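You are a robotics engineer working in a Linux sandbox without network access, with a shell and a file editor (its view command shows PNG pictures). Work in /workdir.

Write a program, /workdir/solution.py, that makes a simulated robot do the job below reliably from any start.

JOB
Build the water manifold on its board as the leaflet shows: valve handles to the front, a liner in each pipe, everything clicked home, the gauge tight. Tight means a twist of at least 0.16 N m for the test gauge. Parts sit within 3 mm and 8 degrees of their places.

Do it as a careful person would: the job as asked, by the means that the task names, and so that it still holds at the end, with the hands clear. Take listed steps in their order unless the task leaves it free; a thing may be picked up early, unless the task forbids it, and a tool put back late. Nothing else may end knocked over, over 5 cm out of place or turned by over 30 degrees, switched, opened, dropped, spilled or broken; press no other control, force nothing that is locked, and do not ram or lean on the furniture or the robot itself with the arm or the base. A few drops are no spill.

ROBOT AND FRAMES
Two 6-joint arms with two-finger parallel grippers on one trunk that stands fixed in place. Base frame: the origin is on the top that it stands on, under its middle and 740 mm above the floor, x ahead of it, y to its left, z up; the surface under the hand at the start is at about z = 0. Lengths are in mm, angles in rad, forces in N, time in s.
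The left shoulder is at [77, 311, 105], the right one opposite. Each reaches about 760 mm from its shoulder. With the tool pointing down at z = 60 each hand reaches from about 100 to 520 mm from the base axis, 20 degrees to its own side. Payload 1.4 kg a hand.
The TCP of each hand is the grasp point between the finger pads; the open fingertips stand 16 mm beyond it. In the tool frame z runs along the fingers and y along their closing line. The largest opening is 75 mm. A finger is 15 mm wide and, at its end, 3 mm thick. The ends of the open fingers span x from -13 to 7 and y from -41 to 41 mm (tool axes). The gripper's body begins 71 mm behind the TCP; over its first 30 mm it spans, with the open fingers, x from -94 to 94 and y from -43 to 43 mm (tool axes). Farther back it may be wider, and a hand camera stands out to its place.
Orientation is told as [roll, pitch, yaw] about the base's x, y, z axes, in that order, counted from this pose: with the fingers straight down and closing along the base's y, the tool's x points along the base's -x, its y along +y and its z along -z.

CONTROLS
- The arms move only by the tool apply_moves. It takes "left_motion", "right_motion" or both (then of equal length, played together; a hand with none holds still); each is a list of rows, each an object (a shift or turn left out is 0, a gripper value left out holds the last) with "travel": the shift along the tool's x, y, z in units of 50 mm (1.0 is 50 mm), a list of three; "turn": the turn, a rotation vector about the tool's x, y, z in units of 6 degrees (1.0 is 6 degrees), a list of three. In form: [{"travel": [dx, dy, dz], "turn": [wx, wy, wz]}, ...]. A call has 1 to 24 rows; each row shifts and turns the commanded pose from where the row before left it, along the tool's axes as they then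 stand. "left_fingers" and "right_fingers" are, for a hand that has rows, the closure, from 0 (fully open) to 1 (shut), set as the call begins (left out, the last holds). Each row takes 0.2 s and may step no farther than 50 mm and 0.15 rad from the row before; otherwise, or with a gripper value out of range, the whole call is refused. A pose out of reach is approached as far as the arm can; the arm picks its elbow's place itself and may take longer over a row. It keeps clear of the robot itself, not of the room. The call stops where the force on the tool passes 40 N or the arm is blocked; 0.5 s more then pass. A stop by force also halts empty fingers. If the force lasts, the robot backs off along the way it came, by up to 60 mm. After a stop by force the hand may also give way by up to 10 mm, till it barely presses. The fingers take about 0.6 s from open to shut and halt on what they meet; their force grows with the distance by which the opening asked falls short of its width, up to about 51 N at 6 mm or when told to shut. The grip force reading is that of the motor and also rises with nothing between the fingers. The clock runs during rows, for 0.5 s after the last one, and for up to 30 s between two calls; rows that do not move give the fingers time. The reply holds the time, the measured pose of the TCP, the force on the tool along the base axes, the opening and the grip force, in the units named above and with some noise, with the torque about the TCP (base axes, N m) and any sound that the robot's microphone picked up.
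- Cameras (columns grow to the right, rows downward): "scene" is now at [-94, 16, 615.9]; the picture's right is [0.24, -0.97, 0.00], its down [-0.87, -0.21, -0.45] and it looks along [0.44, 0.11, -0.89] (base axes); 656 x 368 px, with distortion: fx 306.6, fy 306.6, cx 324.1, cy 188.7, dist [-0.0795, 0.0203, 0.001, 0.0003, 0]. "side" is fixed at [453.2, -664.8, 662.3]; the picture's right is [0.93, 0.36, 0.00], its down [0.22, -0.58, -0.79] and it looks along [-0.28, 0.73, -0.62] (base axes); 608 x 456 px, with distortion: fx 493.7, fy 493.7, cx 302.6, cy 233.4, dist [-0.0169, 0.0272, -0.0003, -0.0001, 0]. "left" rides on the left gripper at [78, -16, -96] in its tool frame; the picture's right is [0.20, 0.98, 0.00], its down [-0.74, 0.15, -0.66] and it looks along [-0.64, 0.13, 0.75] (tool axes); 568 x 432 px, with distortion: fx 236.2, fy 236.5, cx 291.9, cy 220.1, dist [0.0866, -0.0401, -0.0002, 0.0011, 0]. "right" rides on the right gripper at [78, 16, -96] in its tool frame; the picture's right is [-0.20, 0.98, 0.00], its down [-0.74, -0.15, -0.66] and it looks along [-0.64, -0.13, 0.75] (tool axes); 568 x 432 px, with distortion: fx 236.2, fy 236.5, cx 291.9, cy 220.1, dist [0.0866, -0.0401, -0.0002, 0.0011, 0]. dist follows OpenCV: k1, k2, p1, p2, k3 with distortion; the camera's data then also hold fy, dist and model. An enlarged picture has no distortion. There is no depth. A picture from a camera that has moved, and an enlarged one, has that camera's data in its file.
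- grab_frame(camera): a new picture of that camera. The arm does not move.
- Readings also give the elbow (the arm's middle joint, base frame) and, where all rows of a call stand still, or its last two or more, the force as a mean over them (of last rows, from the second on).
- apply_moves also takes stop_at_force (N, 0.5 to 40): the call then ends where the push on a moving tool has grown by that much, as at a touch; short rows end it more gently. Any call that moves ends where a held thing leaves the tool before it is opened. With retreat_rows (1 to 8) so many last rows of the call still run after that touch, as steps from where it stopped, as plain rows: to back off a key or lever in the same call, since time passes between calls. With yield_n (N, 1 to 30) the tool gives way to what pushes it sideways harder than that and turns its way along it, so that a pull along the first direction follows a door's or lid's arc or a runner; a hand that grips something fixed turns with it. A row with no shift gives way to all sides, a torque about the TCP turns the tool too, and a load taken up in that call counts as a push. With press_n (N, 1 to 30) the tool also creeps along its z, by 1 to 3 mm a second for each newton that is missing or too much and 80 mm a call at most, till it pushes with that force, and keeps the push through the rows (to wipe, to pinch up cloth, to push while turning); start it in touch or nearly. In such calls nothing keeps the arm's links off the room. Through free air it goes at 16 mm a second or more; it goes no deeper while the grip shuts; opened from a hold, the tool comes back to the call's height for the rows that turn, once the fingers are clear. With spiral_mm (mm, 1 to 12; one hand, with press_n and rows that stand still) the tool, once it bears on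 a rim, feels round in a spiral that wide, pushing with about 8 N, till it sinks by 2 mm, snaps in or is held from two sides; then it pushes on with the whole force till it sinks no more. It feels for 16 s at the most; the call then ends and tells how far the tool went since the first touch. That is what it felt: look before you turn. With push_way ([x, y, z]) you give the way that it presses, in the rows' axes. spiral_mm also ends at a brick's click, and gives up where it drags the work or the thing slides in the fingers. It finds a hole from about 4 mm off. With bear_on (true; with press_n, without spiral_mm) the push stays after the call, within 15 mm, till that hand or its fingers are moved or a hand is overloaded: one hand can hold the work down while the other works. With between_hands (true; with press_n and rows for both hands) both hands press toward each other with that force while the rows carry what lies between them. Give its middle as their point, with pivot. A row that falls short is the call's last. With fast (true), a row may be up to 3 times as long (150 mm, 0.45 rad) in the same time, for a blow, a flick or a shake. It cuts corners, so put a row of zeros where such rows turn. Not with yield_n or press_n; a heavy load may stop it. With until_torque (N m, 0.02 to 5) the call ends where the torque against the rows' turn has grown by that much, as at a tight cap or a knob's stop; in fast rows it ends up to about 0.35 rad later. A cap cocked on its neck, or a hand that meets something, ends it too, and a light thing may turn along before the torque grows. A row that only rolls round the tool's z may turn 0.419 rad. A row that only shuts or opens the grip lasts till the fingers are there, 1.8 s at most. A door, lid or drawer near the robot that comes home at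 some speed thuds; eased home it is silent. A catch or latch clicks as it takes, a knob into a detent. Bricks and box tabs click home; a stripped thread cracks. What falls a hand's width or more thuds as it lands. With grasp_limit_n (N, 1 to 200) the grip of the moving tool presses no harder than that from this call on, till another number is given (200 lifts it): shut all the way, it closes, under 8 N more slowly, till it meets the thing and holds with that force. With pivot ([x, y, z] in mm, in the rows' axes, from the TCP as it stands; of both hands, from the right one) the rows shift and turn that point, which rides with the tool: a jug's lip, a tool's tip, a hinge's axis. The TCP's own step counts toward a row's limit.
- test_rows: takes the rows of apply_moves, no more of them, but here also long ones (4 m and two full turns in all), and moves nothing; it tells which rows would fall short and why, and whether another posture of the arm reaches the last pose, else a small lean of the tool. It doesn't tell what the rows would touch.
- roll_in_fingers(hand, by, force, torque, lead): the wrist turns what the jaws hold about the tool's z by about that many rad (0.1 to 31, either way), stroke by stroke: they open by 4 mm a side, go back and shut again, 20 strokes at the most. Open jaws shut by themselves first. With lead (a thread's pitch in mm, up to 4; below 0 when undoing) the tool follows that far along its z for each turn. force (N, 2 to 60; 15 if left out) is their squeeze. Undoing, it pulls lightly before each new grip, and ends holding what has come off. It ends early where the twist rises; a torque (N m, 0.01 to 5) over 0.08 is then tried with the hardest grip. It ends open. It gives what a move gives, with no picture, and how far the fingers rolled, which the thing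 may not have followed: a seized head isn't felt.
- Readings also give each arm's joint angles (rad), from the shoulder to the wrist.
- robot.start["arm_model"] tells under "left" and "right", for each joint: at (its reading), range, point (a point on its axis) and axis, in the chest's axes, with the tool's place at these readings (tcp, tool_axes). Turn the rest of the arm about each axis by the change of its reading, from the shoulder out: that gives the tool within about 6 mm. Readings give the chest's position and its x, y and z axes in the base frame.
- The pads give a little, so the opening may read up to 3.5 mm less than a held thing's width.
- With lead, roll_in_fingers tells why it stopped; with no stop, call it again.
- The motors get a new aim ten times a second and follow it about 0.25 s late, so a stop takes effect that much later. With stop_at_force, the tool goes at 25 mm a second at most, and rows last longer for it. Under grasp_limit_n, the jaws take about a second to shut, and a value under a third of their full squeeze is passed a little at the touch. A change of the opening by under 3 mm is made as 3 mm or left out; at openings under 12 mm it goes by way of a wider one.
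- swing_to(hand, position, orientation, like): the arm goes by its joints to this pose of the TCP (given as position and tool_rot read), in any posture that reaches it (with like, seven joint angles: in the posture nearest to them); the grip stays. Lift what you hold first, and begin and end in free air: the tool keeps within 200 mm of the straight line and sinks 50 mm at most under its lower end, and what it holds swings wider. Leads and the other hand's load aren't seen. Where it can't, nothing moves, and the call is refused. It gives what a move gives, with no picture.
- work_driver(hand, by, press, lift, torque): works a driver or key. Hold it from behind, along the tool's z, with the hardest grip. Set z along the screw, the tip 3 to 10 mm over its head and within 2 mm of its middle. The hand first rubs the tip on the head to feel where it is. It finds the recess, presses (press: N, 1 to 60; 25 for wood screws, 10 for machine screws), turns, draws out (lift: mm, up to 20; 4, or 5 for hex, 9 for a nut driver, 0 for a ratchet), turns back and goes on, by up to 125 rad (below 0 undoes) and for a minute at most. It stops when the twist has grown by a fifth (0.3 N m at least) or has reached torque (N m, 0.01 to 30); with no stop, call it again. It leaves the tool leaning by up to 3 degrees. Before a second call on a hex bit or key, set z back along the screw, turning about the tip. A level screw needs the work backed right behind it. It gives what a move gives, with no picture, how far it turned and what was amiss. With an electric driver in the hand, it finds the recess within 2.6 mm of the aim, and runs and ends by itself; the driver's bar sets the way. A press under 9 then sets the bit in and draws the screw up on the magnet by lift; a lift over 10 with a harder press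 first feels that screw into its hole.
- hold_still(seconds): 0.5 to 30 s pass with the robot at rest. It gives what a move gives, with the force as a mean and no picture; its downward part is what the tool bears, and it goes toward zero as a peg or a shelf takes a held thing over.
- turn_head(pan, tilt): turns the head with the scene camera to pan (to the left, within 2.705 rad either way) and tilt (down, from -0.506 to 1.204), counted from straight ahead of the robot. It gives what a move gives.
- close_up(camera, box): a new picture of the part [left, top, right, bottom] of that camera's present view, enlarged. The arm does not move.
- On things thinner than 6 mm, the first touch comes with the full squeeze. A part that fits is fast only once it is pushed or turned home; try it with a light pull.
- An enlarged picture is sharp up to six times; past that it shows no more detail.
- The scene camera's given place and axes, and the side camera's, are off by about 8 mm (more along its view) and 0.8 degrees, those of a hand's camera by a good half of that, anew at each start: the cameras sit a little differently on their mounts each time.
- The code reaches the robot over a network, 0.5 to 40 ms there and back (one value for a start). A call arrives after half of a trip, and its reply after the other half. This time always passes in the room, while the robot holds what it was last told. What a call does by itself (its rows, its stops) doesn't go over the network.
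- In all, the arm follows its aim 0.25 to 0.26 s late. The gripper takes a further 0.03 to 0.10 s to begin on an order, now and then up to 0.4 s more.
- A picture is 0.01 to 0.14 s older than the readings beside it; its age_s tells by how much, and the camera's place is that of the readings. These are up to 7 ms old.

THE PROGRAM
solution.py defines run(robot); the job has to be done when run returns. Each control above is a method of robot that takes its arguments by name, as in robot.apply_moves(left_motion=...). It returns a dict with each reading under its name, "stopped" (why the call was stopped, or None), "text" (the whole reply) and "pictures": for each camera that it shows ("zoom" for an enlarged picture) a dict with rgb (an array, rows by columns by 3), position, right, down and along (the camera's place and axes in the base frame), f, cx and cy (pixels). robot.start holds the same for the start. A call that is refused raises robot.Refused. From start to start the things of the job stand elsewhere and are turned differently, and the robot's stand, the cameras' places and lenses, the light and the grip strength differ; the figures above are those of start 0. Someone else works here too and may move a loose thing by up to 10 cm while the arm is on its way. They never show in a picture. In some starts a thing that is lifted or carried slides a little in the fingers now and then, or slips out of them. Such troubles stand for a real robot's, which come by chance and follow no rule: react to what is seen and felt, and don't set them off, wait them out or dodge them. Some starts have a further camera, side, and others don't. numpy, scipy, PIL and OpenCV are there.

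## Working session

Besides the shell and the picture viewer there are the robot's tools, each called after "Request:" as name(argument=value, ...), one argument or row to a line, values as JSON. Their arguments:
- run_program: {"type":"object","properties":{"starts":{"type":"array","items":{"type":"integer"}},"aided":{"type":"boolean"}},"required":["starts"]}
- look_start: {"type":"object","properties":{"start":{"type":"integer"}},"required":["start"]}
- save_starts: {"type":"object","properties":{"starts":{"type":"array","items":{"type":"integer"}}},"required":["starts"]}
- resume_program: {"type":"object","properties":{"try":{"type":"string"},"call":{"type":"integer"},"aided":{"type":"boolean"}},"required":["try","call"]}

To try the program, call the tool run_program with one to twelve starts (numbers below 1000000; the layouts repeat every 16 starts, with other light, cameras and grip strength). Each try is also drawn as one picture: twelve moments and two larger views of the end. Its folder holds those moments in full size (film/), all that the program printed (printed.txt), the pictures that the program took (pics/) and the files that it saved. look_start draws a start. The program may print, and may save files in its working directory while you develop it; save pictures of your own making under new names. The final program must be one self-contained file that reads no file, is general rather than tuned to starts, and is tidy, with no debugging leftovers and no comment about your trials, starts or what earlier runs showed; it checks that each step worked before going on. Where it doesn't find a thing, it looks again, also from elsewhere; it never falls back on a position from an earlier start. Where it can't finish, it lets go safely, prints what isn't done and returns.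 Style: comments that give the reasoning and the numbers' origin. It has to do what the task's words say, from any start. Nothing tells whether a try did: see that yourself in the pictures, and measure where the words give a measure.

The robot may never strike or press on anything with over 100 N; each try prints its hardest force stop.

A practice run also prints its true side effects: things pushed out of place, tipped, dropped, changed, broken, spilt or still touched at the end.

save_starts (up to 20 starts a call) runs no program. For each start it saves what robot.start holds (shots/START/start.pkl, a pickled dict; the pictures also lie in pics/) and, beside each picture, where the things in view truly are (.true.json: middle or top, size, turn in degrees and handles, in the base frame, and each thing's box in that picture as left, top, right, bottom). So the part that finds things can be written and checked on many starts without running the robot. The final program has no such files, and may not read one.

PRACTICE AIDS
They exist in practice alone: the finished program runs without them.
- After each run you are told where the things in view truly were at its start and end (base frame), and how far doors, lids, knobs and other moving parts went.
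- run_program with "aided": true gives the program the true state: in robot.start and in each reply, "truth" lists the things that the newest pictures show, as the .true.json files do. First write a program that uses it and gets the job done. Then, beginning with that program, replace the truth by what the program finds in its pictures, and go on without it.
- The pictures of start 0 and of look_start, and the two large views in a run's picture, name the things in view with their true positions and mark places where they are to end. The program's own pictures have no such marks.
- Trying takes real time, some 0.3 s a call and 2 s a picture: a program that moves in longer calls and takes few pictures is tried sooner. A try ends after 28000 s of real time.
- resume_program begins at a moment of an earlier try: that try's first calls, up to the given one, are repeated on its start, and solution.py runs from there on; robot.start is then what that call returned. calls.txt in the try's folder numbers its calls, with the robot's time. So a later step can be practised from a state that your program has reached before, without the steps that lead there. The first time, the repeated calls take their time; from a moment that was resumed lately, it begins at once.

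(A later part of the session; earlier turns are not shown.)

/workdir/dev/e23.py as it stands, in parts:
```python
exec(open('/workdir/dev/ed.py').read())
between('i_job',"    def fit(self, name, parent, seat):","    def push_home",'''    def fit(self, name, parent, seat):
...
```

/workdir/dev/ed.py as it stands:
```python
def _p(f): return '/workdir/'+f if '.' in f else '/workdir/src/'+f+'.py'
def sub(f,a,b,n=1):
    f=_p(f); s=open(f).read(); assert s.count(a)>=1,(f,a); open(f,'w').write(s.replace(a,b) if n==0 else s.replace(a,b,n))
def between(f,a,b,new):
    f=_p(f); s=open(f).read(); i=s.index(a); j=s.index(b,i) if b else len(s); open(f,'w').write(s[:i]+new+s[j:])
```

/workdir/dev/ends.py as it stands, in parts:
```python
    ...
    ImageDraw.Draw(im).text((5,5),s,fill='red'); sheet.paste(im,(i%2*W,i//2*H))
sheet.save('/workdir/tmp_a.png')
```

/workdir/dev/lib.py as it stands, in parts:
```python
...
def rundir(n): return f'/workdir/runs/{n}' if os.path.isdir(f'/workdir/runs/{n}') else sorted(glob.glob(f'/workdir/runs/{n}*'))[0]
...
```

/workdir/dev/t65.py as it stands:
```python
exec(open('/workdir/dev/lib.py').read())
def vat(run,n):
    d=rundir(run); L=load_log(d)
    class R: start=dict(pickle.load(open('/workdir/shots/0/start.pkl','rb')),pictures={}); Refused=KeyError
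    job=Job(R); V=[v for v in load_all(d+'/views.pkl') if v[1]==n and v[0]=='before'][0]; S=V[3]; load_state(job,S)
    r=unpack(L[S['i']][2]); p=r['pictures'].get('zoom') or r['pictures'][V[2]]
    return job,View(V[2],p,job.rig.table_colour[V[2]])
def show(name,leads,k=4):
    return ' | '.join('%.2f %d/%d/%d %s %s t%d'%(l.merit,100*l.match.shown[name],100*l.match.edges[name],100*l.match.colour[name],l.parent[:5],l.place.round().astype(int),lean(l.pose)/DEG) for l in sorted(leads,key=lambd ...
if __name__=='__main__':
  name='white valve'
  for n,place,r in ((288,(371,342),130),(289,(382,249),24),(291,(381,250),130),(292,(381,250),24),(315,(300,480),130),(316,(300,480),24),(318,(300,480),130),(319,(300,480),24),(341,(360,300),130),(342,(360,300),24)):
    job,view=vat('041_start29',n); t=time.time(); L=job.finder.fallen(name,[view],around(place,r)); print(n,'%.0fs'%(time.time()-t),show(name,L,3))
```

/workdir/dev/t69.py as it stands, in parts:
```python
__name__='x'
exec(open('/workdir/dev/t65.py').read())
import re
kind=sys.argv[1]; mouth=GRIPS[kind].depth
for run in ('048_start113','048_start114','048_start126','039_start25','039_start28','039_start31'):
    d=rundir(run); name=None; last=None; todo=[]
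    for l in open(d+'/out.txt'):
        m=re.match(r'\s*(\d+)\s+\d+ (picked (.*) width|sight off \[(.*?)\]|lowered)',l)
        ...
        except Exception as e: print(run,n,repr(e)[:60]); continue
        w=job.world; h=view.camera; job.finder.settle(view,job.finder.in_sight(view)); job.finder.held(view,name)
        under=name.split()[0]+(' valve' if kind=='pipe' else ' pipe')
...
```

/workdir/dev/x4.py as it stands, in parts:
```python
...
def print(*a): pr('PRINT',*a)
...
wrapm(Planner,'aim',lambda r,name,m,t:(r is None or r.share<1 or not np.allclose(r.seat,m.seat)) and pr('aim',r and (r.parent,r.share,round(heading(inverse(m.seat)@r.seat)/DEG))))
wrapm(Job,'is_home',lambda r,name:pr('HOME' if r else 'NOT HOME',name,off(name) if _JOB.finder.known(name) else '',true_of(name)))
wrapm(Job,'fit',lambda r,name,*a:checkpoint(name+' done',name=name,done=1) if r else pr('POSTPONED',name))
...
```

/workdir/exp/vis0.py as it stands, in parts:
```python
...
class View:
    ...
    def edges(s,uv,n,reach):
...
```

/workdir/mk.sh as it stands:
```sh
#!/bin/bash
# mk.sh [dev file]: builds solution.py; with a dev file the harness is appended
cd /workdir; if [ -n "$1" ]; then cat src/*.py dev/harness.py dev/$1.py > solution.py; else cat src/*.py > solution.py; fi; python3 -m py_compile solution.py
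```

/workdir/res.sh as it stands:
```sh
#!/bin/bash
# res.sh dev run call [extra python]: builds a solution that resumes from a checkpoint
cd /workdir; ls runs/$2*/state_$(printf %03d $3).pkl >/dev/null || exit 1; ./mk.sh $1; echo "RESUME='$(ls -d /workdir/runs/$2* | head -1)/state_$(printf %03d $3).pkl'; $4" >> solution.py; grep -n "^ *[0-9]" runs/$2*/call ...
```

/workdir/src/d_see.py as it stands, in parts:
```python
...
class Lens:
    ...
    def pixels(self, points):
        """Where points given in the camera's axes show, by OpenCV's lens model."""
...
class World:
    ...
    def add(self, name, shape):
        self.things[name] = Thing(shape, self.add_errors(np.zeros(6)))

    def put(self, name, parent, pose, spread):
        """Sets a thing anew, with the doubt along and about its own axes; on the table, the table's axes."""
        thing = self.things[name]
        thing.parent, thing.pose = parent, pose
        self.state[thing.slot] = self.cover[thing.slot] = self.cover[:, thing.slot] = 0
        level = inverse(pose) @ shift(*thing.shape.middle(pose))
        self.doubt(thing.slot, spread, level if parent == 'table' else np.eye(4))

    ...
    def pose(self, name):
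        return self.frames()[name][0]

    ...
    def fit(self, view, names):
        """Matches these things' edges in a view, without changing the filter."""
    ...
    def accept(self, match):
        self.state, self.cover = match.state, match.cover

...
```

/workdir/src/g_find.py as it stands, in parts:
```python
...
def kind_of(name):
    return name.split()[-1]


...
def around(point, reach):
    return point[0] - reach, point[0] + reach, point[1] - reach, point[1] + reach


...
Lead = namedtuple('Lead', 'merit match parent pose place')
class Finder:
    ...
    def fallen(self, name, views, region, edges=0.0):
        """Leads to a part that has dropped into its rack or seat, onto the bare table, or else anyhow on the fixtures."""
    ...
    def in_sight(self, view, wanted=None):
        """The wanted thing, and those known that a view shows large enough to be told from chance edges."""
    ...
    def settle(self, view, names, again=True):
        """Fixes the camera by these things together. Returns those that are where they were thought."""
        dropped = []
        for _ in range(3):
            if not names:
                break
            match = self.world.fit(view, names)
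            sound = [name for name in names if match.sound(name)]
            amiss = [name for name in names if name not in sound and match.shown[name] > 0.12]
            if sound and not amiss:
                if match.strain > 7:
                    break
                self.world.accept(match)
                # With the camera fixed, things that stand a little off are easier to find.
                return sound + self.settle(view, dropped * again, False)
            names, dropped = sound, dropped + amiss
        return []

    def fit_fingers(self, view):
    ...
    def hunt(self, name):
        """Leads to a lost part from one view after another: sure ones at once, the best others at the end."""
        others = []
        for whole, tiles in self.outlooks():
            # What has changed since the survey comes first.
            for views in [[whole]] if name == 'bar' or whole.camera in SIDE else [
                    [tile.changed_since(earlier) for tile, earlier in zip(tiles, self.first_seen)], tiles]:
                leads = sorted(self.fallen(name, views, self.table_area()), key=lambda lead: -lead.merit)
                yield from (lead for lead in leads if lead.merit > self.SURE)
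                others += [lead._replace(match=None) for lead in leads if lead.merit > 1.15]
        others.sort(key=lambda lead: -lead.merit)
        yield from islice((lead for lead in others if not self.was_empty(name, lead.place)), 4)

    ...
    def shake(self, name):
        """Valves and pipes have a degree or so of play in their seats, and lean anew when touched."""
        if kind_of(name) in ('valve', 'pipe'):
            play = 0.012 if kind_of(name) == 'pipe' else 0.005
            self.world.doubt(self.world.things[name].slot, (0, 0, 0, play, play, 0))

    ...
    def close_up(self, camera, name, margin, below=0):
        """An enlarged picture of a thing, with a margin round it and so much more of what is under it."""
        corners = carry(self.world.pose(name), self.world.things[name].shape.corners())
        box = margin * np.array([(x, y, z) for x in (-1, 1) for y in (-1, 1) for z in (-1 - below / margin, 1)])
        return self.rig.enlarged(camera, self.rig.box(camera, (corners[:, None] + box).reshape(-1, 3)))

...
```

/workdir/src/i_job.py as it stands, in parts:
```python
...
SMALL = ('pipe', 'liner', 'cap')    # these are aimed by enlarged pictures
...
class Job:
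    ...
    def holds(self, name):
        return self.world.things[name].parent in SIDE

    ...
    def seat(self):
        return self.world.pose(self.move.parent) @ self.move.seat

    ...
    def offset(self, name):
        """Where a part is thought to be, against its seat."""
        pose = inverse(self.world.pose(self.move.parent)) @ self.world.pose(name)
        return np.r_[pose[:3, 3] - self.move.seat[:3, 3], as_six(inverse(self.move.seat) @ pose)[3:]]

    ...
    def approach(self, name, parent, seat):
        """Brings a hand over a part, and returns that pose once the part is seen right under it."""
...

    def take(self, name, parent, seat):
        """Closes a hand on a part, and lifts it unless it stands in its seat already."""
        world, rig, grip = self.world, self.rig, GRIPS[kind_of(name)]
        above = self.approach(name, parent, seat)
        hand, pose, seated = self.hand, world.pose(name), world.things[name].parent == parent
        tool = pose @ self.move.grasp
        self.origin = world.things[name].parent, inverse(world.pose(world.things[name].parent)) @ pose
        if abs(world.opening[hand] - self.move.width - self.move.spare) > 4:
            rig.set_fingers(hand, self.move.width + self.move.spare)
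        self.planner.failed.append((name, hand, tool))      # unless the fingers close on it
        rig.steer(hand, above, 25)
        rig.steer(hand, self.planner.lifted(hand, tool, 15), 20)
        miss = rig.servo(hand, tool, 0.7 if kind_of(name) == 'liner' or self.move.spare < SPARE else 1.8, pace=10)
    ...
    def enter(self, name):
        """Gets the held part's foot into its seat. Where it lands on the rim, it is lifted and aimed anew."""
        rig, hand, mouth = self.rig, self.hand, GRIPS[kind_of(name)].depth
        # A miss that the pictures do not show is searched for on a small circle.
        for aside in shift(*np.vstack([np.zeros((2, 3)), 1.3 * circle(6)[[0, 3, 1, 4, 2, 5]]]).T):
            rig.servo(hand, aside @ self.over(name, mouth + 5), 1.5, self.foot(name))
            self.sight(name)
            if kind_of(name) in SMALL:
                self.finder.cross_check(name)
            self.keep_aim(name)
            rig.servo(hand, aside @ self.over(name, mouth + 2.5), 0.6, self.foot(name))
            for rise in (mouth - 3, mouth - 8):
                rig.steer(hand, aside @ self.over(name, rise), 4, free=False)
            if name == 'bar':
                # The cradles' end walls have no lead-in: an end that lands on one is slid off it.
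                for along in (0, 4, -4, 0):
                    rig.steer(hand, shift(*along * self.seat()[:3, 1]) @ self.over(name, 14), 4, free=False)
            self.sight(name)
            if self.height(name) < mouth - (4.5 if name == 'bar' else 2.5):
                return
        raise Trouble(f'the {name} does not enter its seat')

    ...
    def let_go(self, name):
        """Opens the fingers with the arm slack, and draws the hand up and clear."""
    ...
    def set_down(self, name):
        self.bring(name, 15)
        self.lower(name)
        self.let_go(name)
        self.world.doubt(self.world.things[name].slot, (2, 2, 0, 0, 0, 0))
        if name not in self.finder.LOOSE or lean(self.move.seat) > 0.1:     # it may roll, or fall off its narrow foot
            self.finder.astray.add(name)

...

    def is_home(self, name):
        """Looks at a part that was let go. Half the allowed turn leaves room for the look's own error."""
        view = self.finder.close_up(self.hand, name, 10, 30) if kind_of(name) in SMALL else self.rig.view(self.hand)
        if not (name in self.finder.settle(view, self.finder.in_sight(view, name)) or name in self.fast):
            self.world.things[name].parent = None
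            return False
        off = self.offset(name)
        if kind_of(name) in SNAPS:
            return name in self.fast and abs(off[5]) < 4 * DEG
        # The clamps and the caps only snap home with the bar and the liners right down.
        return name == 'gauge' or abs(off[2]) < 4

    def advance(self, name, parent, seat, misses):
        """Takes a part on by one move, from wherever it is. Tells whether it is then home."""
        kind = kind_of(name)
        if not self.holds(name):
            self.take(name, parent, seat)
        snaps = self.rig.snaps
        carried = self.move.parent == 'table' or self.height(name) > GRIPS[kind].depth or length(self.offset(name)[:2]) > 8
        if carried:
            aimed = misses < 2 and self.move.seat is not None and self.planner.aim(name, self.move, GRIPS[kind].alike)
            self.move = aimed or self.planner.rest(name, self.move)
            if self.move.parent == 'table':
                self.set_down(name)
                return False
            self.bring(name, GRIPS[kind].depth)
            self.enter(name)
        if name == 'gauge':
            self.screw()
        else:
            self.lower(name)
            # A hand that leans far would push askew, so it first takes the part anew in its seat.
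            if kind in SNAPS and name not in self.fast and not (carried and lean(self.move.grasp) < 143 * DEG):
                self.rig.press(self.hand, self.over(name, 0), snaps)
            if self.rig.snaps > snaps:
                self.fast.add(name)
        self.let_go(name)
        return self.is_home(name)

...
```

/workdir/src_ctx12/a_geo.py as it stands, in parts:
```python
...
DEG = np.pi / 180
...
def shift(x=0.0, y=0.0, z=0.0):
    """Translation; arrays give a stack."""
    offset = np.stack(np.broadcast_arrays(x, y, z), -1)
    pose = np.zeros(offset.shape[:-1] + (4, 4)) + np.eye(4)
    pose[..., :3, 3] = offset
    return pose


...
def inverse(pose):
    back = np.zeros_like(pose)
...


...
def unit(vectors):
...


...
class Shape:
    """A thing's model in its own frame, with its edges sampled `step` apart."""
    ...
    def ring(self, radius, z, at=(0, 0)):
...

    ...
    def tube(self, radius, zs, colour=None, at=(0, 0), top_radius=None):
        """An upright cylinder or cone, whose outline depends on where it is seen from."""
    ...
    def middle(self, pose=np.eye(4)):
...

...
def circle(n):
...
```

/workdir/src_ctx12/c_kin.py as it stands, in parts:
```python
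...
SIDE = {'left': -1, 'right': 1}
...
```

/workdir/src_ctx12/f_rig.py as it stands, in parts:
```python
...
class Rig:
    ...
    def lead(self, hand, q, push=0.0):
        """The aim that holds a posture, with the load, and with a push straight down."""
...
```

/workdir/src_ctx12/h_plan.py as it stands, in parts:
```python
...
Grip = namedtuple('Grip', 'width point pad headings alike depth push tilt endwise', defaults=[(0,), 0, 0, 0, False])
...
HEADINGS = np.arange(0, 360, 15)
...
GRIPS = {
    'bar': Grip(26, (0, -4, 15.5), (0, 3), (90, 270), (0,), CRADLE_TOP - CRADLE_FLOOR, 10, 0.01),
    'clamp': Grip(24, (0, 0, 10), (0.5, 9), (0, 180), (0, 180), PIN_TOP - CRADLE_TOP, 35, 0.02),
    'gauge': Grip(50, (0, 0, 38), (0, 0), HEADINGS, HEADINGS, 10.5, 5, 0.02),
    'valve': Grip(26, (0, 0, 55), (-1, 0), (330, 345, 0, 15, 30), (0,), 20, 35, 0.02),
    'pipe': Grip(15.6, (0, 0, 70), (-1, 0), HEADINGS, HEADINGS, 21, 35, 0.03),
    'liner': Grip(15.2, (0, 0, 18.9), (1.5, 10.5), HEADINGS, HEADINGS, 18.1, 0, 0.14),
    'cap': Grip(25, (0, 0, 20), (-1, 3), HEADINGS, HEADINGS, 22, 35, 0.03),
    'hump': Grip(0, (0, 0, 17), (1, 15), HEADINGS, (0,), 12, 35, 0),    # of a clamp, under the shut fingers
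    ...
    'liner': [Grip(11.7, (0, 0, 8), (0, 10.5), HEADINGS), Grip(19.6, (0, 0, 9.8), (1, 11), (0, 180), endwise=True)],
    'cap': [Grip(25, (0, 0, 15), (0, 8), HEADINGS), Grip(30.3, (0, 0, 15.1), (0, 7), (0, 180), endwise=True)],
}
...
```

```bash
cd /workdir && sed -n '/^def cap_shape/,/^def /p' src/b_models.py; sed -n '/^def liner_shape/,/^def /p' src/b_models.py; sed -n '/^def pipe_shape/,/^def /p' src/b_models.py; sed -n '/^class Samples/,/^class Thing/p' src/d_see.py; sed -n '/    def fit(self/,/def accept/p' src/d_see.py
```

```text
def cap_shape(colour):
    shape = Shape(1.6, True)
    shape.tube(12.65, (0, 4.6))
    shape.tube(12.5, (4.6, 26.2), colour)
    shape.tube(12.5, (26.2, 30.3), top_radius=9.5)
    for radius, z in ((8.1, 0), (12.65, 0), (12.5, 4.6), (12.5, 26.2), (9.5, 30.3)):
        shape.ring(radius, z)
    # The steel band round its mouth is what tells its two ends apart.
    for paint, radius, z in (('steel', 12.65, 2.6), (colour, 11.2, 28), (colour, 6, 30.3)):
        shape.paint(paint, radius * circle(8) + [0, 0, z])
    return shape


def rack_shape(colour, half_width, top):
def liner_shape():
    shape = Shape(1.2, True)
    shape.tube(5.1, (0, 1), top_radius=5.85)
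    shape.tube(5.85, (1, 18.1), 'cream')
    shape.tube(7.6, (18.1, 19.6))
    for radius, z in ((4.5, 0), (5.1, 0), (5.85, 1), (7.6, 18.1), (7.6, 19.6), (4.5, 19.6)):
        shape.ring(radius, z)
    shape.paint('cream', 6 * circle(8) + [0, 0, 19.6])
    return shape


def cap_shape(colour):
def pipe_shape(colour):
    shape, radius, top = Shape(1.8, True), 7.8, 83.8
    shape.tube(radius, (0, top - 0.6), colour)
    shape.tube(radius, (top - 0.6, top), top_radius=7.3)
    shape.ring(7.3, top)
    for z in (0, top):
        shape.ring(6.25, z)
    for z in (0.6, 21.3, 22.8):     # its foot and its depth mark
        shape.ring(radius, z)
    return shape


def liner_shape():
class Samples:
    """What should show of some things in a view, and how it moves with the filter's errors."""

    def __init__(self, world, view, names, state):
        frames = world.frames(state)
        camera, camera_moves = frames[view.camera + ' camera']
        to_camera, eye = inverse(camera), camera[:3, 3]
        points, directions, tags, owners = [], [], [], []
        for i, name in enumerate(names):
            pose = frames[name][0]
            edges, spots = world.things[name].shape.seen_from((inverse(pose) @ camera)[:3, 3])
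            points.append(carry(pose, np.vstack([edges[:, :3], spots[:, :3]])))
            directions.append(np.vstack([edges[:, 3:6] @ pose[:3, :3].T, 0 * spots[:, :3]]))
            tags.append(np.r_[edges[:, 6] + 1000 * i, -1 - spots[:, 3]])
            owners.append(np.full(len(tags[-1]), i))
        points, directions, tags, owners = (np.concatenate(a) for a in (points, directions, tags, owners))
        self.possible = np.bincount(owners[tags >= 0], minlength=len(names))
        keep = np.flatnonzero(view.shows(carry(to_camera, points)))
        for name, shape, pose, grow in world.screens(frames, view.camera):
            other = keep[owners[keep] != (names.index(name) if name in names else -1)]
            hidden = shape.hides((inverse(pose) @ camera)[:3, 3], carry(inverse(pose), points[other]), grow)
            keep = np.setdiff1d(keep, other[hidden])
        points, directions, tags, owners = points[keep], directions[keep], tags[keep].astype(int), owners[keep]

        local = carry(to_camera, points)
        pixels = view.pixels(local)
        slope = np.stack([(view.pixels(local + 0.01 * axis) - pixels) / 0.01 for axis in camera[:3, :3]], -1)
        per_twist = np.concatenate([slope, np.cross(points[:, None], slope)], -1)
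        moves = np.zeros((len(points), 2, len(state)))
        for i, name in enumerate(names):
            moves[owners == i] = per_twist[owners == i] @ (frames[name][1] - camera_moves)
        along = (slope @ directions[..., None])[..., 0]
        scale = view.focal[0] / length(points - eye)
        edge, spot = (tags >= 0) & (length(along) > 0.15 * scale), tags < 0
        self.pixels, self.moves, self.scale = pixels[edge], moves[edge], scale[edge]
        self.normals = unit(along[edge])[:, ::-1] * [-1, 1]
        self.edge, self.owner = tags[edge], owners[edge]
        self.spots, self.spot_moves = pixels[spot], moves[spot]
        self.colours, self.spot_owner = -1 - tags[spot], owners[spot]


# ---------------------------------------------------------------------------------------------
# The world: one Kalman filter over the arms' errors, the cameras' mounts and the things' poses
# ---------------------------------------------------------------------------------------------

class Thing:
    def fit(self, view, names):
        """Matches these things' edges in a view, without changing the filter."""
        root = self.root()
        samples = Samples(self, view, names, self.state)
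        if len(samples.pixels) < 10:
            return Match(names)
        errors = self.rough_fit(view, samples, root)
        for reach in (5, 3.5, 2.5, 2):
            samples = Samples(self, view, names, self.state + root @ errors)
            if len(samples.pixels) < 10:
                return Match(names)
            # Pixel noise plus the models' own error; samples of one edge share the latter.
            noise = np.hypot(0.35, 0.12 * samples.scale)
            shared = np.sqrt(np.maximum(1, np.bincount(samples.edge)[samples.edge] / 2))
            offsets, strengths = view.edges_across(samples.pixels, samples.normals, reach * max(1, noise.mean()))
            rows = np.einsum('ni,nij->nj', samples.normals, samples.moves) @ root
            step = np.zeros(len(errors))
            for width in np.array([1.2, 0.9, 0.7]) * reach:
                misses = (offsets - (rows @ step)[:, None]) / (width * noise[:, None])
                trust = np.minimum(strengths / 12, 1) / (1 + misses ** 2) ** 2
                pick = np.arange(len(trust)), trust.argmax(1)
                weights = trust[pick] / noise ** 2 / shared
                normal = rows.T @ (rows * weights[:, None]) + np.eye(len(errors))
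                step = np.linalg.solve(normal, rows.T @ (weights * offsets[pick]) - errors)
            errors = errors + step
        match = Match(names)
        match.state, match.cover = self.state + root @ errors, root @ np.linalg.solve(normal, root.T)
        match.strain = length(errors)
        misses = offsets[pick] - rows @ step
        hit = (strengths[pick] > 0) & (abs(misses) < 2.2 * noise)
        tint = view.look_up(view.colour_maps(1), samples.colours, samples.spots)
        for i, name in enumerate(names):
            edges, spots = samples.owner == i, samples.spot_owner == i
            match.shown[name] = edges.sum() / max(1, samples.possible[i])
            match.edges[name] = hit[edges].sum() / (edges.sum() + 2)
            match.colour[name] = (tint[spots].sum() + 0.5) / (spots.sum() + 1)
        match.samples, match.hit, match.misses = samples, hit, misses
        return match

    def accept(self, match):
```

```bash
cd /workdir && export OMP_NUM_THREADS=1 && cat > dev/t70.py <<'E'
__name__='x'
exec(open('/workdir/dev/t65.py').read())
import re
CASES=[]
for run in ('048_start113','048_start114','048_start126'):
    d=rundir(run); name=None; last=None; todo=[]
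    for l in open(d+'/out.txt'):
        m=re.match(r'\s*(\d+)\s+\d+ (picked (.*) width|sight off \[(.*?)\]|lowered|HOME (.*) off)',l)
        if not m: continue
        if m[3]: name=m[3]; last=None
        elif m[4]: last=int(m[1]),np.array(m[4].split(),float)
        elif m[5]:
            if kind_of(m[5])=='cap': todo.append((m[5],int(m[1])))
        elif name and kind_of(name)=='cap' and last and 5<last[1][2]<19.5: todo.append((name,last[0])); last=None
    for name,n in todo:
        job,view=vat(run,n); w=job.world; under=name.split()[0]+' pipe'
        z=(inverse(w.pose(under))@w.pose(name))[2,3]; held=w.things[name].parent in SIDE
        w.put(name,under,shift(z=z),(0.1,0.1,1.5,0.008,0.008,0))
        job.finder.settle(view,[o for o in job.finder.in_sight(view) if o!=name])
        CASES.append((run,n,name,held,job,view))
def mk(colour,rb,hb,r,h,rt,ht):
    shape = Shape(1.6, True)
    shape.tube(rb, (0, hb)); shape.tube(r, (hb, h), colour); shape.tube(r, (h, ht), top_radius=rt)
    for radius, z in ((8.1, 0), (rb, 0), (r, hb), (r, h), (rt, ht)): shape.ring(radius, z)
    for paint, radius, z in (('steel', rb, 2.6), (colour, 11.2, 28), (colour, 6, ht)): shape.paint(paint, radius * circle(8) + [0, 0, z])
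    return shape
def draw(view,m,box=None,sc=1.5):
    im=cv2.resize(view.rgb[...,::-1] if view.rgb.dtype==np.uint8 else np.uint8(np.clip(view.rgb,0,255))[...,::-1],None,fx=sc,fy=sc)
    for p,h in zip(m.samples.pixels,m.hit): cv2.circle(im,tuple(np.int32((p+.5)*sc)),1,(0,255,0) if h else (255,0,255),-1)
    c=np.int32(m.samples.pixels[m.samples.owner==0].mean(0)*sc); return cv2.getRectSubPix(im,(320,380),tuple(map(float,c)))
ims=[]
for run,n,name,held,job,view in CASES[:8]:
    m=job.world.fit(view,[name,name.split()[0]+' pipe']); ims.append(draw(view,m)); print(run,n,name,held,'%.1f %.2f'%(m.strain,m.edges[name]))
cv2.imwrite('/workdir/tmp_a.png',np.vstack([np.hstack(ims[:4]),np.hstack(ims[4:8])]))
E
python3 dev/t70.py
```

```text
048_start113 677 red cap True 1.6 0.85
048_start113 705 red cap False 0.9 0.85
048_start113 732 blue cap True 1.6 0.77
048_start113 745 blue cap False 0.6 0.86
048_start113 767 white cap True 2.7 0.69
048_start113 781 white cap False 1.1 0.79
048_start113 803 orange cap True 2.1 0.80
048_start113 816 orange cap False 1.7 0.77
```

View /workdir/tmp_a.png

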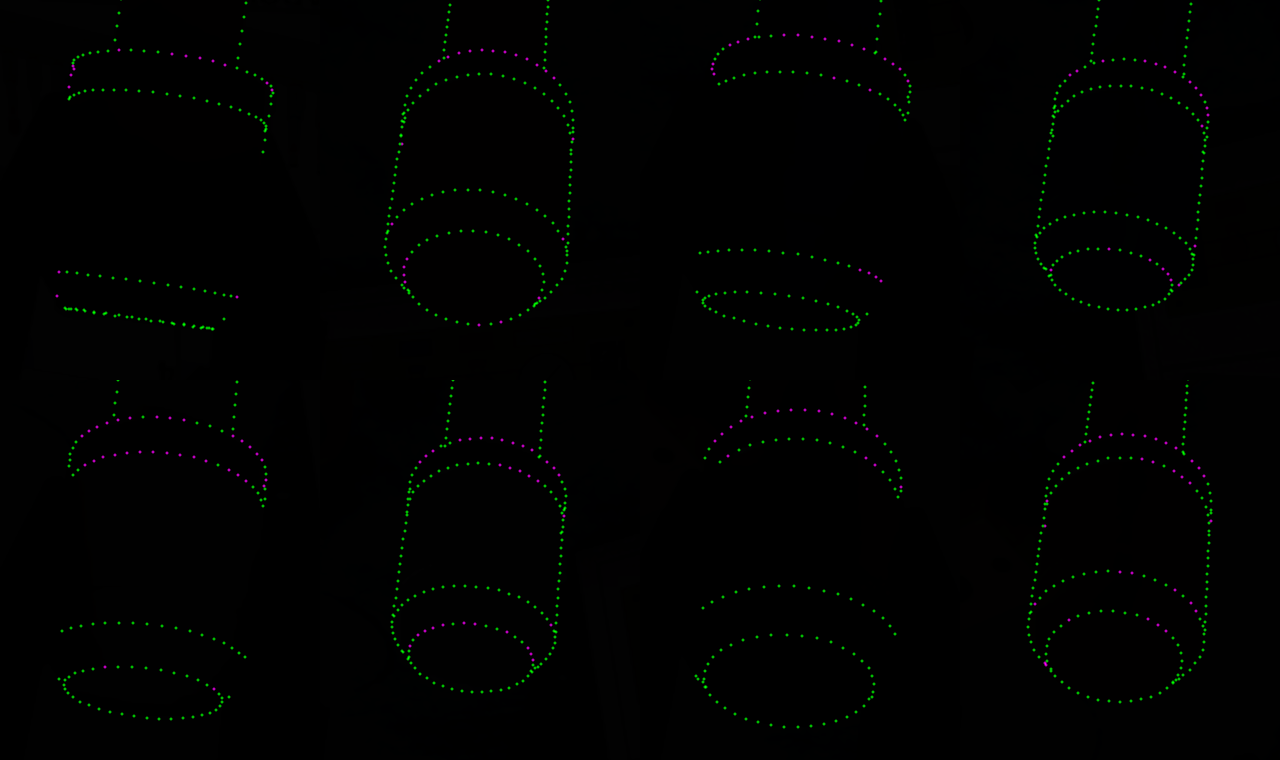

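```bash
cd /workdir && export OMP_NUM_THREADS=1 && python3 - <<'E'
s=open('dev/t70.py').read()
s=s.replace("view.rgb[...,::-1] if view.rgb.dtype==np.uint8 else np.uint8(np.clip(view.rgb,0,255))[...,::-1]","np.uint8(np.clip(view.rgb/np.percentile(view.rgb,97),0,1)**.7*255)[...,::-1]")
s=s[:s.index('ims=[]')]+'''
def cost(p):
    tot=0
    for run,n,name,held,job,view in CASES:
        job.world.things[name].shape=mk(name.split()[0],*p)
        m=job.world.fit(view,[name,name.split()[0]+' pipe']); o=m.samples.owner==0
        e=m.misses[o]/m.samples.scale[o]; tot+=np.mean(np.where(m.hit[o],np.minimum(e**2,.07),.07))+0.001*m.strain**2
    return tot/len(CASES)*100
p=np.array([12.65,4.6,12.5,26.2,9.5,30.3]); best=cost(p); print(best)
for st in (0.3,0.15,0.15,0.07):
    for d in list(np.eye(6))+[np.array([0,0,0,1,0,1]),np.array([1,0,1,0,1,0])]:
        for sg in (-1,1):
            while True:
                c=cost(p+sg*st*d)
                if c<best: best=c; p=p+sg*st*d
                else: break
    print(p,best,flush=True)
cost(p); ims=[]
for run,n,name,held,job,view in CASES[:8]:
    m=job.world.fit(view,[name,name.split()[0]+' pipe']); ims.append(draw(view,m))
cv2.imwrite('/workdir/tmp_a.png',np.vstack([np.hstack(ims[:4]),np.hstack(ims[4:8])]))
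'''
open('dev/t70.py','w').write(s)
E
time python3 dev/t70.py
```

```text
2.4767827615819056
[12.05  4.6  12.5  26.2   9.5  30.3 ] 2.0577795242097503
[12.05  4.75 12.5  26.2   9.5  30.15] 1.9995148683969919
[12.05  4.75 12.5  26.2   9.5  30.15] 1.9995148683969919
[12.05  4.75 12.43 26.13  9.43 30.15] 1.953796392927799
real	3m49.791s
user	3m37.968s
sys	0m1.032s
```

View /workdir/tmp_a.png

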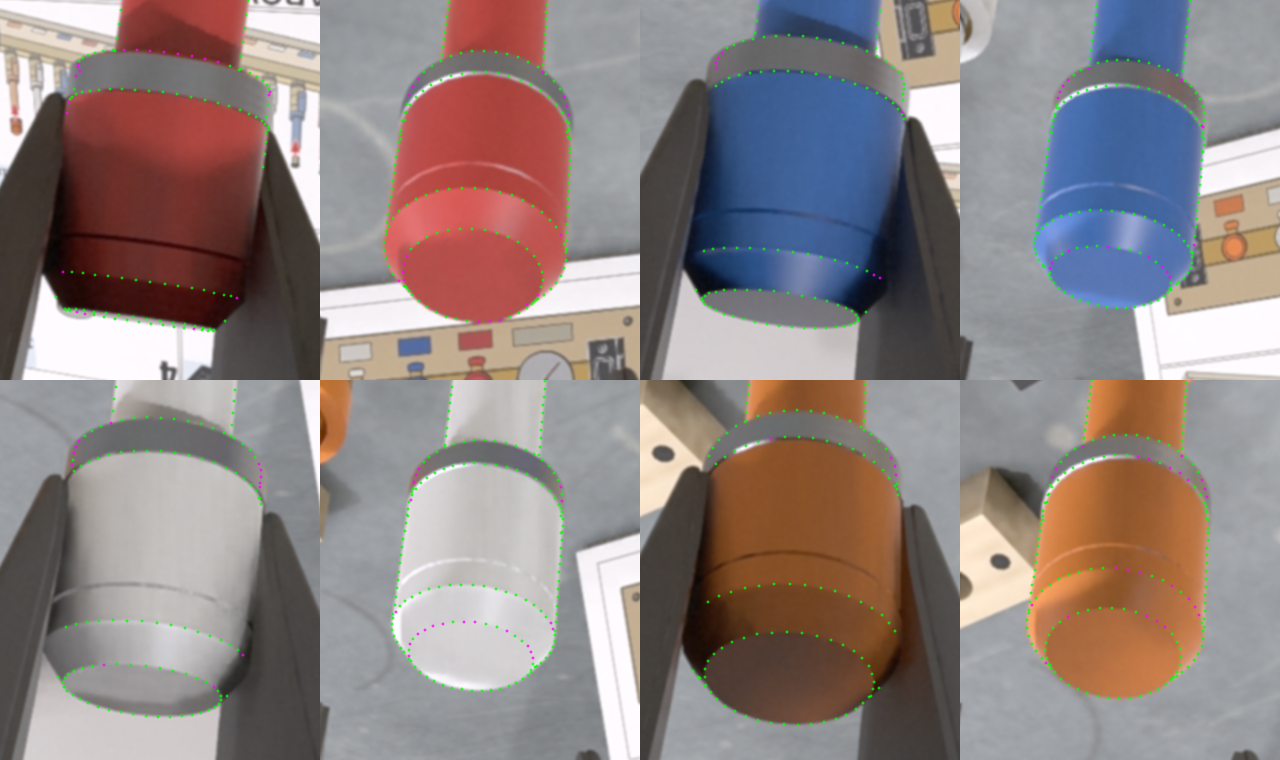

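```bash
cd /workdir && export OMP_NUM_THREADS=1 && python3 - <<'E'
s=open('dev/t70.py').read()
s=s.replace("def mk(colour,rb,hb,r,h,rt,ht):","def mk(colour,rb,hb,r,h,rt,ht,z0):")
s=s.replace("shape.tube(rb, (0, hb));","shape.tube(rb, (z0, hb));").replace("((8.1, 0), (rb, 0), (r, hb),","((8.1, z0), (rb, z0), (rb, hb),")
s=s.replace("p=np.array([12.65,4.6,12.5,26.2,9.5,30.3])","p=np.array([12.7,4.9,12.43,26.13,9.43,30.15,0.5])")
s=s.replace("for st in (0.3,0.15,0.15,0.07):","for st in (0.2,0.1,0.1):").replace("list(np.eye(6))+[np.array([0,0,0,1,0,1]),np.array([1,0,1,0,1,0])]","list(np.eye(7))+[np.array([0,0,0,1,0,1,0]),np.array([1,0,1,0,1,0,0])]")
open('dev/t70.py','w').write(s)
E
time python3 dev/t70.py
```

```text
1.6757676909704537
[12.7   4.7  12.43 26.13  9.43 30.15  0.7 ] 1.5713064046250007
[12.7   4.8  12.43 26.13  9.43 30.15  0.7 ] 1.5117210283329
[12.7   4.8  12.43 26.13  9.43 30.15  0.7 ] 1.5117210283329
real	2m58.393s
user	2m50.516s
sys	0m1.307s
```

```bash
cd /workdir && export OMP_NUM_THREADS=1 && cat > /tmp/e1.py <<'E'
exec(open('/workdir/dev/ed.py').read())
sub('b_models',"""    shape.tube(12.65, (0, 4.6))
    shape.tube(12.5, (4.6, 26.2), colour)
    shape.tube(12.5, (26.2, 30.3), top_radius=9.5)
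    for radius, z in ((8.1, 0), (12.65, 0), (12.5, 4.6), (12.5, 26.2), (9.5, 30.3)):
""","""    shape.tube(12.7, (0, 4.1))
    shape.tube(12.43, (4.1, 25.43), colour)
    shape.tube(12.43, (25.43, 29.45), top_radius=9.43)
    for radius, z in ((8.1, 0), (12.7, 0), (12.7, 4.1), (12.43, 25.43), (9.43, 29.45)):
""")
sub('b_models',"(('steel', 12.65, 2.6), (colour, 11.2, 28), (colour, 6, 30.3))","(('steel', 12.7, 2.1), (colour, 11.1, 27.3), (colour, 6, 29.45))")
sub('h_plan',"'cap': Grip(25, (0, 0, 20), (-1, 3), HEADINGS, HEADINGS, 22, 35, 0.03)","'cap': Grip(25, (0, 0, 19.5), (-1, 3), HEADINGS, HEADINGS, 21.3, 35, 0.03)")
sub('h_plan',"Grip(30.3, (0, 0, 15.1), (0, 7)","Grip(29.5, (0, 0, 14.7), (0, 7)")
E
python3 /tmp/e1.py && ./mk.sh && sed -i "s/,'039_start25','039_start28','039_start31'//" dev/t69.py && sed -i 's/        w=job.world; h=view.camera;/        w=job.world; h=view.camera; w.things[name].pose=w.things[name].pose@shift(z=0.7*(kind=="cap")); job.finder.loosen(name,1.5);/' dev/t69.py && python3 dev/t69.py cap; python3 dev/t69.py liner;  python3 dev/t69.py pipe
```

```text
start113 red cap left pitch 45 along -0.5 across -0.1 grip point in tool [-1.9  0.3 -1.1]
start113 blue cap left pitch 34 along -0.5 across -0.2 grip point in tool [-3.7  0.2  0.9]
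start113 white cap left pitch 29 along 1.5 across 0.1 grip point in tool [-2.6  0.2  1.8]
start113 orange cap left pitch 14 along 1.1 across 0.2 grip point in tool [-1.2  0.2  0.1]
start114 red cap left pitch 40 along 0.7 across -0.0 grip point in tool [-3.5  0.2 -0.2]
start114 blue cap left pitch 19 along -0.5 across -0.1 grip point in tool [-2.5  0.1  0. ]
start114 white cap left pitch 30 along 1.8 across -0.0 grip point in tool [-2.8  0.1 -0. ]
start114 orange cap left pitch 18 along 0.5 across 0.3 grip point in tool [-2.5  0.1  1.9]
start126 red cap right pitch 15 along -0.1 across 0.1 grip point in tool [0.4 0.2 1. ]
start126 blue cap right pitch 14 along -0.0 across -0.0 grip point in tool [ 0.7  0.2 -0.8]
start126 white cap right pitch 18 along 1.3 across 0.0 grip point in tool [-1.1  0.2  1.2]
start126 orange cap right pitch 19 along 0.8 across 0.3 grip point in tool [-1.1  0.2  2.6]
start113 red liner left pitch 16 along -0.3 across -0.1 grip point in tool [2.3 0.2 7.8]
start113 blue liner left pitch 24 along 0.4 across 0.5 grip point in tool [3.3 0.2 9.6]
start113 white liner left pitch 30 along 2.0 across 0.4 grip point in tool [-0.3  0.3  8.8]
start113 orange liner right pitch 25 along -0.2 across -0.2 grip point in tool [ 1.5  0.1 10.6]
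start114 red liner left pitch 20 along 0.7 across -0.4 grip point in tool [-1.9  0.3  8.4]
start114 blue liner left pitch 19 along 0.4 across 0.2 grip point in tool [0.4 0.2 9. ]
start114 white liner left pitch 20 along 0.5 across 0.3 grip point in tool [1.5 0.3 8.6]
start114 orange liner left pitch 30 along 1.6 across -0.0 grip point in tool [ 0.9  0.3 10.1]
start126 red liner right pitch 20 along -0.1 across 0.3 grip point in tool [1.5 0.2 9. ]
start126 blue liner right pitch 19 along -0.2 across -0.0 grip point in tool [1.  0.2 9.4]
start126 white liner right pitch 20 along 0.8 across 0.4 grip point in tool [ 1.4  0.2 10.2]
start126 orange liner right pitch 20 along 1.1 across -0.3 grip point in tool [0.8 0.2 8.4]
start113 red pipe left pitch 36 along 0.0 across -0.4 grip point in tool [ 0.4  0.2 -1.5]
start113 blue pipe right pitch 30 along -0.9 across -0.4 grip point in tool [-3.   0.3  0.3]
start113 white pipe right pitch 24 along -0.2 across -0.2 grip point in tool [-0.7  0.3 -1.3]
start113 orange pipe right pitch 19 along -0.4 across 0.2 grip point in tool [ 0.3  0.3 -1.8]
start114 red pipe left pitch 29 along -0.7 across -0.2 grip point in tool [1.5 0.2 0.4]
start114 blue pipe right pitch 40 along -0.0 across -0.3 grip point in tool [-2.5  0.2 -0.4]
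start114 white pipe left pitch 24 along -0.4 across 0.3 grip point in tool [ 0.1 -0.1 -1.6]
start114 orange pipe right pitch 24 along -0.1 across -0.4 grip point in tool [-0.9  0.2 -1. ]
start126 red pipe right pitch 15 along 0.2 across 0.4 grip point in tool [-1.2  0.3 -2.4]
start126 blue pipe right pitch 13 along -0.1 across 0.4 grip point in tool [-2.4  0.2 -2.3]
start126 white pipe right pitch 14 along -0.2 across -0.1 grip point in tool [-0.1  0.5 -1.4]
start126 orange pipe right pitch 14 along -0.3 across 0.1 grip point in tool [ 0.2  0.3 -0.9]
```

```bash
cd /workdir && f(){ awk -v a=$2 -v b=$3 '$1>=a && $1<=b' runs/048_start$1/out.txt | grep -v "  fit \| steer \|checkpoint" | sed 's/  */ /g' | cut -c1-${4:-130}; }; f 126 485 550 | grep -v "  push" | head -40; echo; f 126 13 75 | head -20
```

```text
486 690 sight off [ 0.8 -0.1 14. 0.9 0.1 -0.5] hold [ 0.7 0.8 2.4 0.8 0. -1.2] 
487 691 lowered off [-0. 0.7 12. 8.4 -6.8 1.5]
488 692 push [-0.2, -0.2, 7.9] [-0.09, 0.0, -0.06] [-0. -0.2 5.4]
489 693 push [0.4, 1.2, 12.7] [-0.04, 0.06, 0.04] [-0.3 0.1 4.2]
490 694 push [0.3, 0.5, 15.5] [-0.01, 0.03, 0.02] [ 0.1 -0.3 3.1]
491 695 >> apply_moves heard: snap
491 695 push [-0.1, 0.6, 16.8] [0.0, -0.09, -0.01] [ 0.1 0.4 -1.6]
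492 696 push [0.4, 0.6, 0.7] [-0.04, -0.02, 0.01] [ 0.2 0.3 -0.4]
492 696 pressed 1
497 700 HOME red valve off [ 0.5 -0.1 -0.2 -2.1 -5. 5.3] 
497 700 plan blue valve right 5.18 pitch 50 bar 
499 704 plan blue valve right 5.14 pitch 50 bar 
507 713 picked blue valve width 24.4 hold [-2.3 -1. -1. -0.2 1.2 12.5]
509 718 sight off [ 0.9 1. 45.4 -3.3 -7. 17.9] hold [-2.3 -1.1 -0.9 -0.1 1.2 13. ] 
513 721 sight off [ 0.6 0.2 25.7 -2.1 6.7 -3.3] hold [-2.9 -1.4 -1. -0.3 1.7 12.8] 
519 726 sight off [ 0.3 0.1 13.6 2.3 -5.5 4.1] hold [-2.6 -1.3 -1. -0.2 1.5 12.9] 
520 728 lowered off [ 0.5 0.5 12.1 5.5 -6.4 1.9]
525 732 NOT HOME blue valve off [ 0.5 0.2 12.1 2.2 4.9 -0.1] 
525 732 plan blue valve right 0.65 pitch 5 bar 
527 735 plan blue valve right 0.64 pitch 5 bar 
532 740 sight off [ 1. 0.1 12.5 5.7 -31.1 -2.7] hold [ 0. -0. -0.3 0. -1. -0.1] 
532 740 picked blue valve width 25.2 hold [ 0. -0. -0.3 0. -1. -0.1]
534 743 lowered off [ 0.9 0.4 5.9 8.4 -12.8 2.7]
535 744 push [-2.4, -1.5, 6.0] [-0.04, -0.02, -0.05] [ 0.3 -0.4 5.5]
536 745 push [0.6, -0.6, 12.0] [0.01, -0.06, 0.0] [ 0.6 -0.2 4.3]
537 746 push [0.0, -1.0, 16.2] [0.04, -0.05, 0.01] [0.5 0.2 3.2]
538 746 >> apply_moves heard: snap
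538 746 push [-0.2, 1.2, 16.0] [0.03, -0.22, -0.07] [ 0.9 -0.5 -1.3]
539 748 push [-0.6, -0.8, 0.4] [0.03, -0.03, 0.0] [ 0.3 0.7 -0.4]
539 748 pressed 1
544 752 HOME blue valve off [ 0.6 -0.1 -0.7 -2.7 5.3 3.1] 
544 752 plan white valve right 0.94 pitch 5 bar 
546 756 plan white valve right 0.99 pitch 5 bar 

 17 51 plan bar right 1.73 pitch 0 board 
 20 61 plan bar right 0.93 pitch 0 board 
 27 69 picked bar width 15.2 hold [ -0.5 12.5 -15.8 20.9 -0.4 1.6]
 29 71 sight off [ 15.3 11.9 40.1 233.7 -191.2 -28.1] hold [ -0.7 19.7 -25.2 27.7 -1.1 0.4] 
 29 71 aim None
 29 71 PRINT Trying again: the bar has shifted in the fingers.
 31 75 aim None
 34 78 sight off [ 5.4 4. 46.9 31.5 -99.1 -0.7] hold [ -0.7 19.6 -25.2 27.7 -1.1 0.4] 
 41 88 lowered off [ 2.5 -0.8 8.8 -6.8 -13.4 1.6]
 45 93 plan bar right 1.03 pitch 0 board 
 47 95 plan bar right 0.98 pitch 0 board 
 54 103 picked bar width 25.9 hold [-0. 0.5 0.4 -0.3 -0.1 0.2]
 56 106 sight off [ 1.4 -0.4 48.4 0.6 -4.4 -11.4] hold [-0. 0.6 -5.7 -0.3 0.1 0.1] 
 59 109 sight off [-0. 0.2 32.1 1.7 -2.2 3. ] hold [-0. 0.6 -5.7 -0.3 0.1 0.1] 
 71 119 sight off [ 0.3 -0.5 13.7 -25.3 2. -1.1] hold [-0. 0. -5.7 -2. 0.1 0.1] 
 74 123 lowered off [ 1.3 0.3 0.4 2.2 -2.6 -3.9]
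```

```bash
cd /workdir && export OMP_NUM_THREADS=1 && cat > /tmp/e1.py <<'E'
exec(open('/workdir/dev/ed.py').read())
sub('g_find',"""            if sound and not amiss:
                if match.strain > 7:
                    break
                self.world.accept(match)
                # With the camera fixed, things that stand a little off are easier to find.
                return sound + self.settle(view, dropped * again, False)
            names, dropped = sound, dropped + amiss
""","""            if sound and not amiss:
                if match.strain < 7:
                    self.world.accept(match)
                    # With the camera fixed, things that stand a little off are easier to find.
                    return sound + self.settle(view, dropped * again, False)
                for name in sound:
                    self.shake(name)
            names, dropped = sound, dropped + amiss
""")
sub('g_find',"""        if kind_of(name) in ('valve', 'pipe'):
            play""","""        if kind_of(name) in ('valve', 'pipe') and self.world.things[name].parent != 'table':
            play""")
sub('g_find',"""        others.sort(key=lambda lead: -lead.merit)
        yield from islice(""","""        # A part that sits in a hole hardly shows from afar.
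        for parent, pose in self.stands[name]:
            yield Lead(0, None, parent, pose, self.world.things[name].shape.middle(self.world.pose(parent) @ pose))
        others.sort(key=lambda lead: -lead.merit)
        yield from islice(""")
sub('i_job',"""    def take(self, name, parent, seat):
        \"\"\"Closes a hand on a part, and lifts it unless it stands in its seat already.\"\"\"
        world, rig, grip = self.world, self.rig, GRIPS[kind_of(name)]
        above = self.approach(name, parent, seat)
""","""    def take(self, name, parent, seat, above):
        \"\"\"Closes a hand on a part, and lifts it unless it stands in its seat already.\"\"\"
        world, rig, grip = self.world, self.rig, GRIPS[kind_of(name)]
""")
between('i_job',"    def is_home(self, name):","        snaps = self.rig.snaps","""    def is_home(self, name):
        \"\"\"Judges a part that has just been looked at. Half the allowed turn leaves room for the look's own error.\"\"\"
        if self.world.things[name].parent != self.move.parent or self.move.parent == 'table':
            return False
        if kind_of(name) in ('bar', 'liner'):   # the clamps and the caps only snap home with these right down
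            return abs(self.offset(name)[2]) < 4
        return name in self.fast and abs(self.offset(name)[5]) < 4 * DEG

    def check(self, name):
        \"\"\"Looks at a part that was let go. Tells whether it is home.\"\"\"
        view = self.finder.close_up(self.hand, name, 10, 30) if kind_of(name) in SMALL else self.rig.view(self.hand)
        if name in self.finder.settle(view, self.finder.in_sight(view, name)) or name in self.fast:
            return self.is_home(name)
        self.finder.astray.add(name)
        return False

    def advance(self, name, parent, seat, misses):
        \"\"\"Takes a part on by one move, from wherever it is. Tells whether it is then home.\"\"\"
        kind = kind_of(name)
        if not self.holds(name):
            above = self.approach(name, parent, seat)
            if self.is_home(name):
                return True
            self.take(name, parent, seat, above)
""")
sub('i_job',"""        self.let_go(name)
        return self.is_home(name)
""","""        self.let_go(name)
        return self.check(name)
""")
sub('i_job',"""        # A miss that the pictures do not show is searched for on a small circle.
        for aside in shift(*np.vstack([np.zeros((2, 3)), 1.3 * circle(6)[[0, 3, 1, 4, 2, 5]]]).T):
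""","""        # A miss that the pictures do not show lies along the line of sight, and is searched for there.
        way = unit((self.seat() - self.world.pose(hand + ' camera'))[:3, 3] * [1, 1, 0])
        for aside in shift(*np.outer(way, [0, 0, 1.3, -1.3, 2.6, -2.6, 3.9, 0])):
""")
E
python3 /tmp/e1.py && sed -i "s/wrapm(Job,'is_home'/wrapm(Job,'check'/" dev/x4.py && ./mk.sh && sed -n '/def is_home/,/def back_off/p' src/i_job.py | head -50; grep -n "def shift" -A8 src/a_geo.py; ls runs/048_start117 | grep state_5
```

```text
    def is_home(self, name):
        """Judges a part that has just been looked at. Half the allowed turn leaves room for the look's own error."""
        if self.world.things[name].parent != self.move.parent or self.move.parent == 'table':
            return False
        if kind_of(name) in ('bar', 'liner'):   # the clamps and the caps only snap home with these right down
            return abs(self.offset(name)[2]) < 4
        return name in self.fast and abs(self.offset(name)[5]) < 4 * DEG

    def check(self, name):
        """Looks at a part that was let go. Tells whether it is home."""
        view = self.finder.close_up(self.hand, name, 10, 30) if kind_of(name) in SMALL else self.rig.view(self.hand)
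        if name in self.finder.settle(view, self.finder.in_sight(view, name)) or name in self.fast:
            return self.is_home(name)
        self.finder.astray.add(name)
        return False

    def advance(self, name, parent, seat, misses):
        """Takes a part on by one move, from wherever it is. Tells whether it is then home."""
        kind = kind_of(name)
        if not self.holds(name):
            above = self.approach(name, parent, seat)
            if self.is_home(name):
                return True
            self.take(name, parent, seat, above)
        snaps = self.rig.snaps
        carried = self.move.parent == 'table' or self.height(name) > GRIPS[kind].depth or length(self.offset(name)[:2]) > 8
        if carried:
            aimed = misses < 2 and self.move.seat is not None and self.planner.aim(name, self.move, GRIPS[kind].alike)
            self.move = aimed or self.planner.rest(name, self.move)
            if self.move.parent == 'table':
                self.set_down(name)
                return False
            self.bring(name, GRIPS[kind].depth)
            self.enter(name)
        if name == 'gauge':
            self.screw()
        else:
            self.lower(name)
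            # A hand that leans far would push askew, so it first takes the part anew in its seat.
            if kind in SNAPS and name not in self.fast and not (carried and lean(self.move.grasp) < 143 * DEG):
                self.rig.press(self.hand, self.over(name, 0), snaps)
            if self.rig.snaps > snaps:
                self.fast.add(name)
        self.let_go(name)
        return self.check(name)

    def back_off(self, name):
45:def shift(x=0.0, y=0.0, z=0.0):
46-    """Translation; arrays give a stack."""
47-    offset = np.stack(np.broadcast_arrays(x, y, z), -1)
48-    pose = np.zeros(offset.shape[:-1] + (4, 4)) + np.eye(4)
49-    pose[..., :3, 3] = offset
50-    return pose
51-
52-
53-def nudge(six):
state_502.pkl
state_519.pkl
state_538.pkl
state_551.pkl
```

```bash
cd /workdir && export OMP_NUM_THREADS=1 && cat > /tmp/e1.py <<'E'
exec(open('/workdir/dev/ed.py').read())
sub('i_job',"""        return name in self.fast and abs(self.offset(name)[5]) < 4 * DEG
""","""        return name in self.fast and (kind_of(name) != 'valve' or abs(self.offset(name)[5]) < 4 * DEG)
""")
E
python3 /tmp/e1.py && ./mk.sh && cat > dev/t71.py <<'E'
__name__='x'
exec(open('/workdir/dev/t65.py').read())
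job,view=vat('048_start117',569); print(job.finder.settle(view,job.finder.in_sight(view,'blue liner')))
job,view=vat('048_start117',569); n='blue liner'; print(show(n,job.finder.fallen(n,[view],around(job.world.middle(n),24),0.68)))
E
python3 dev/t71.py; ./res.sh x4 048_start117 551 "LAST=20"
```

```text
['red pipe', 'red liner', 'blue valve', 'blue pipe', 'blue liner', 'white valve', 'white pipe']
1.51 61/90/81 blue  [267 137 183] t0
1204:1204 2983.3 s apply_moves
```

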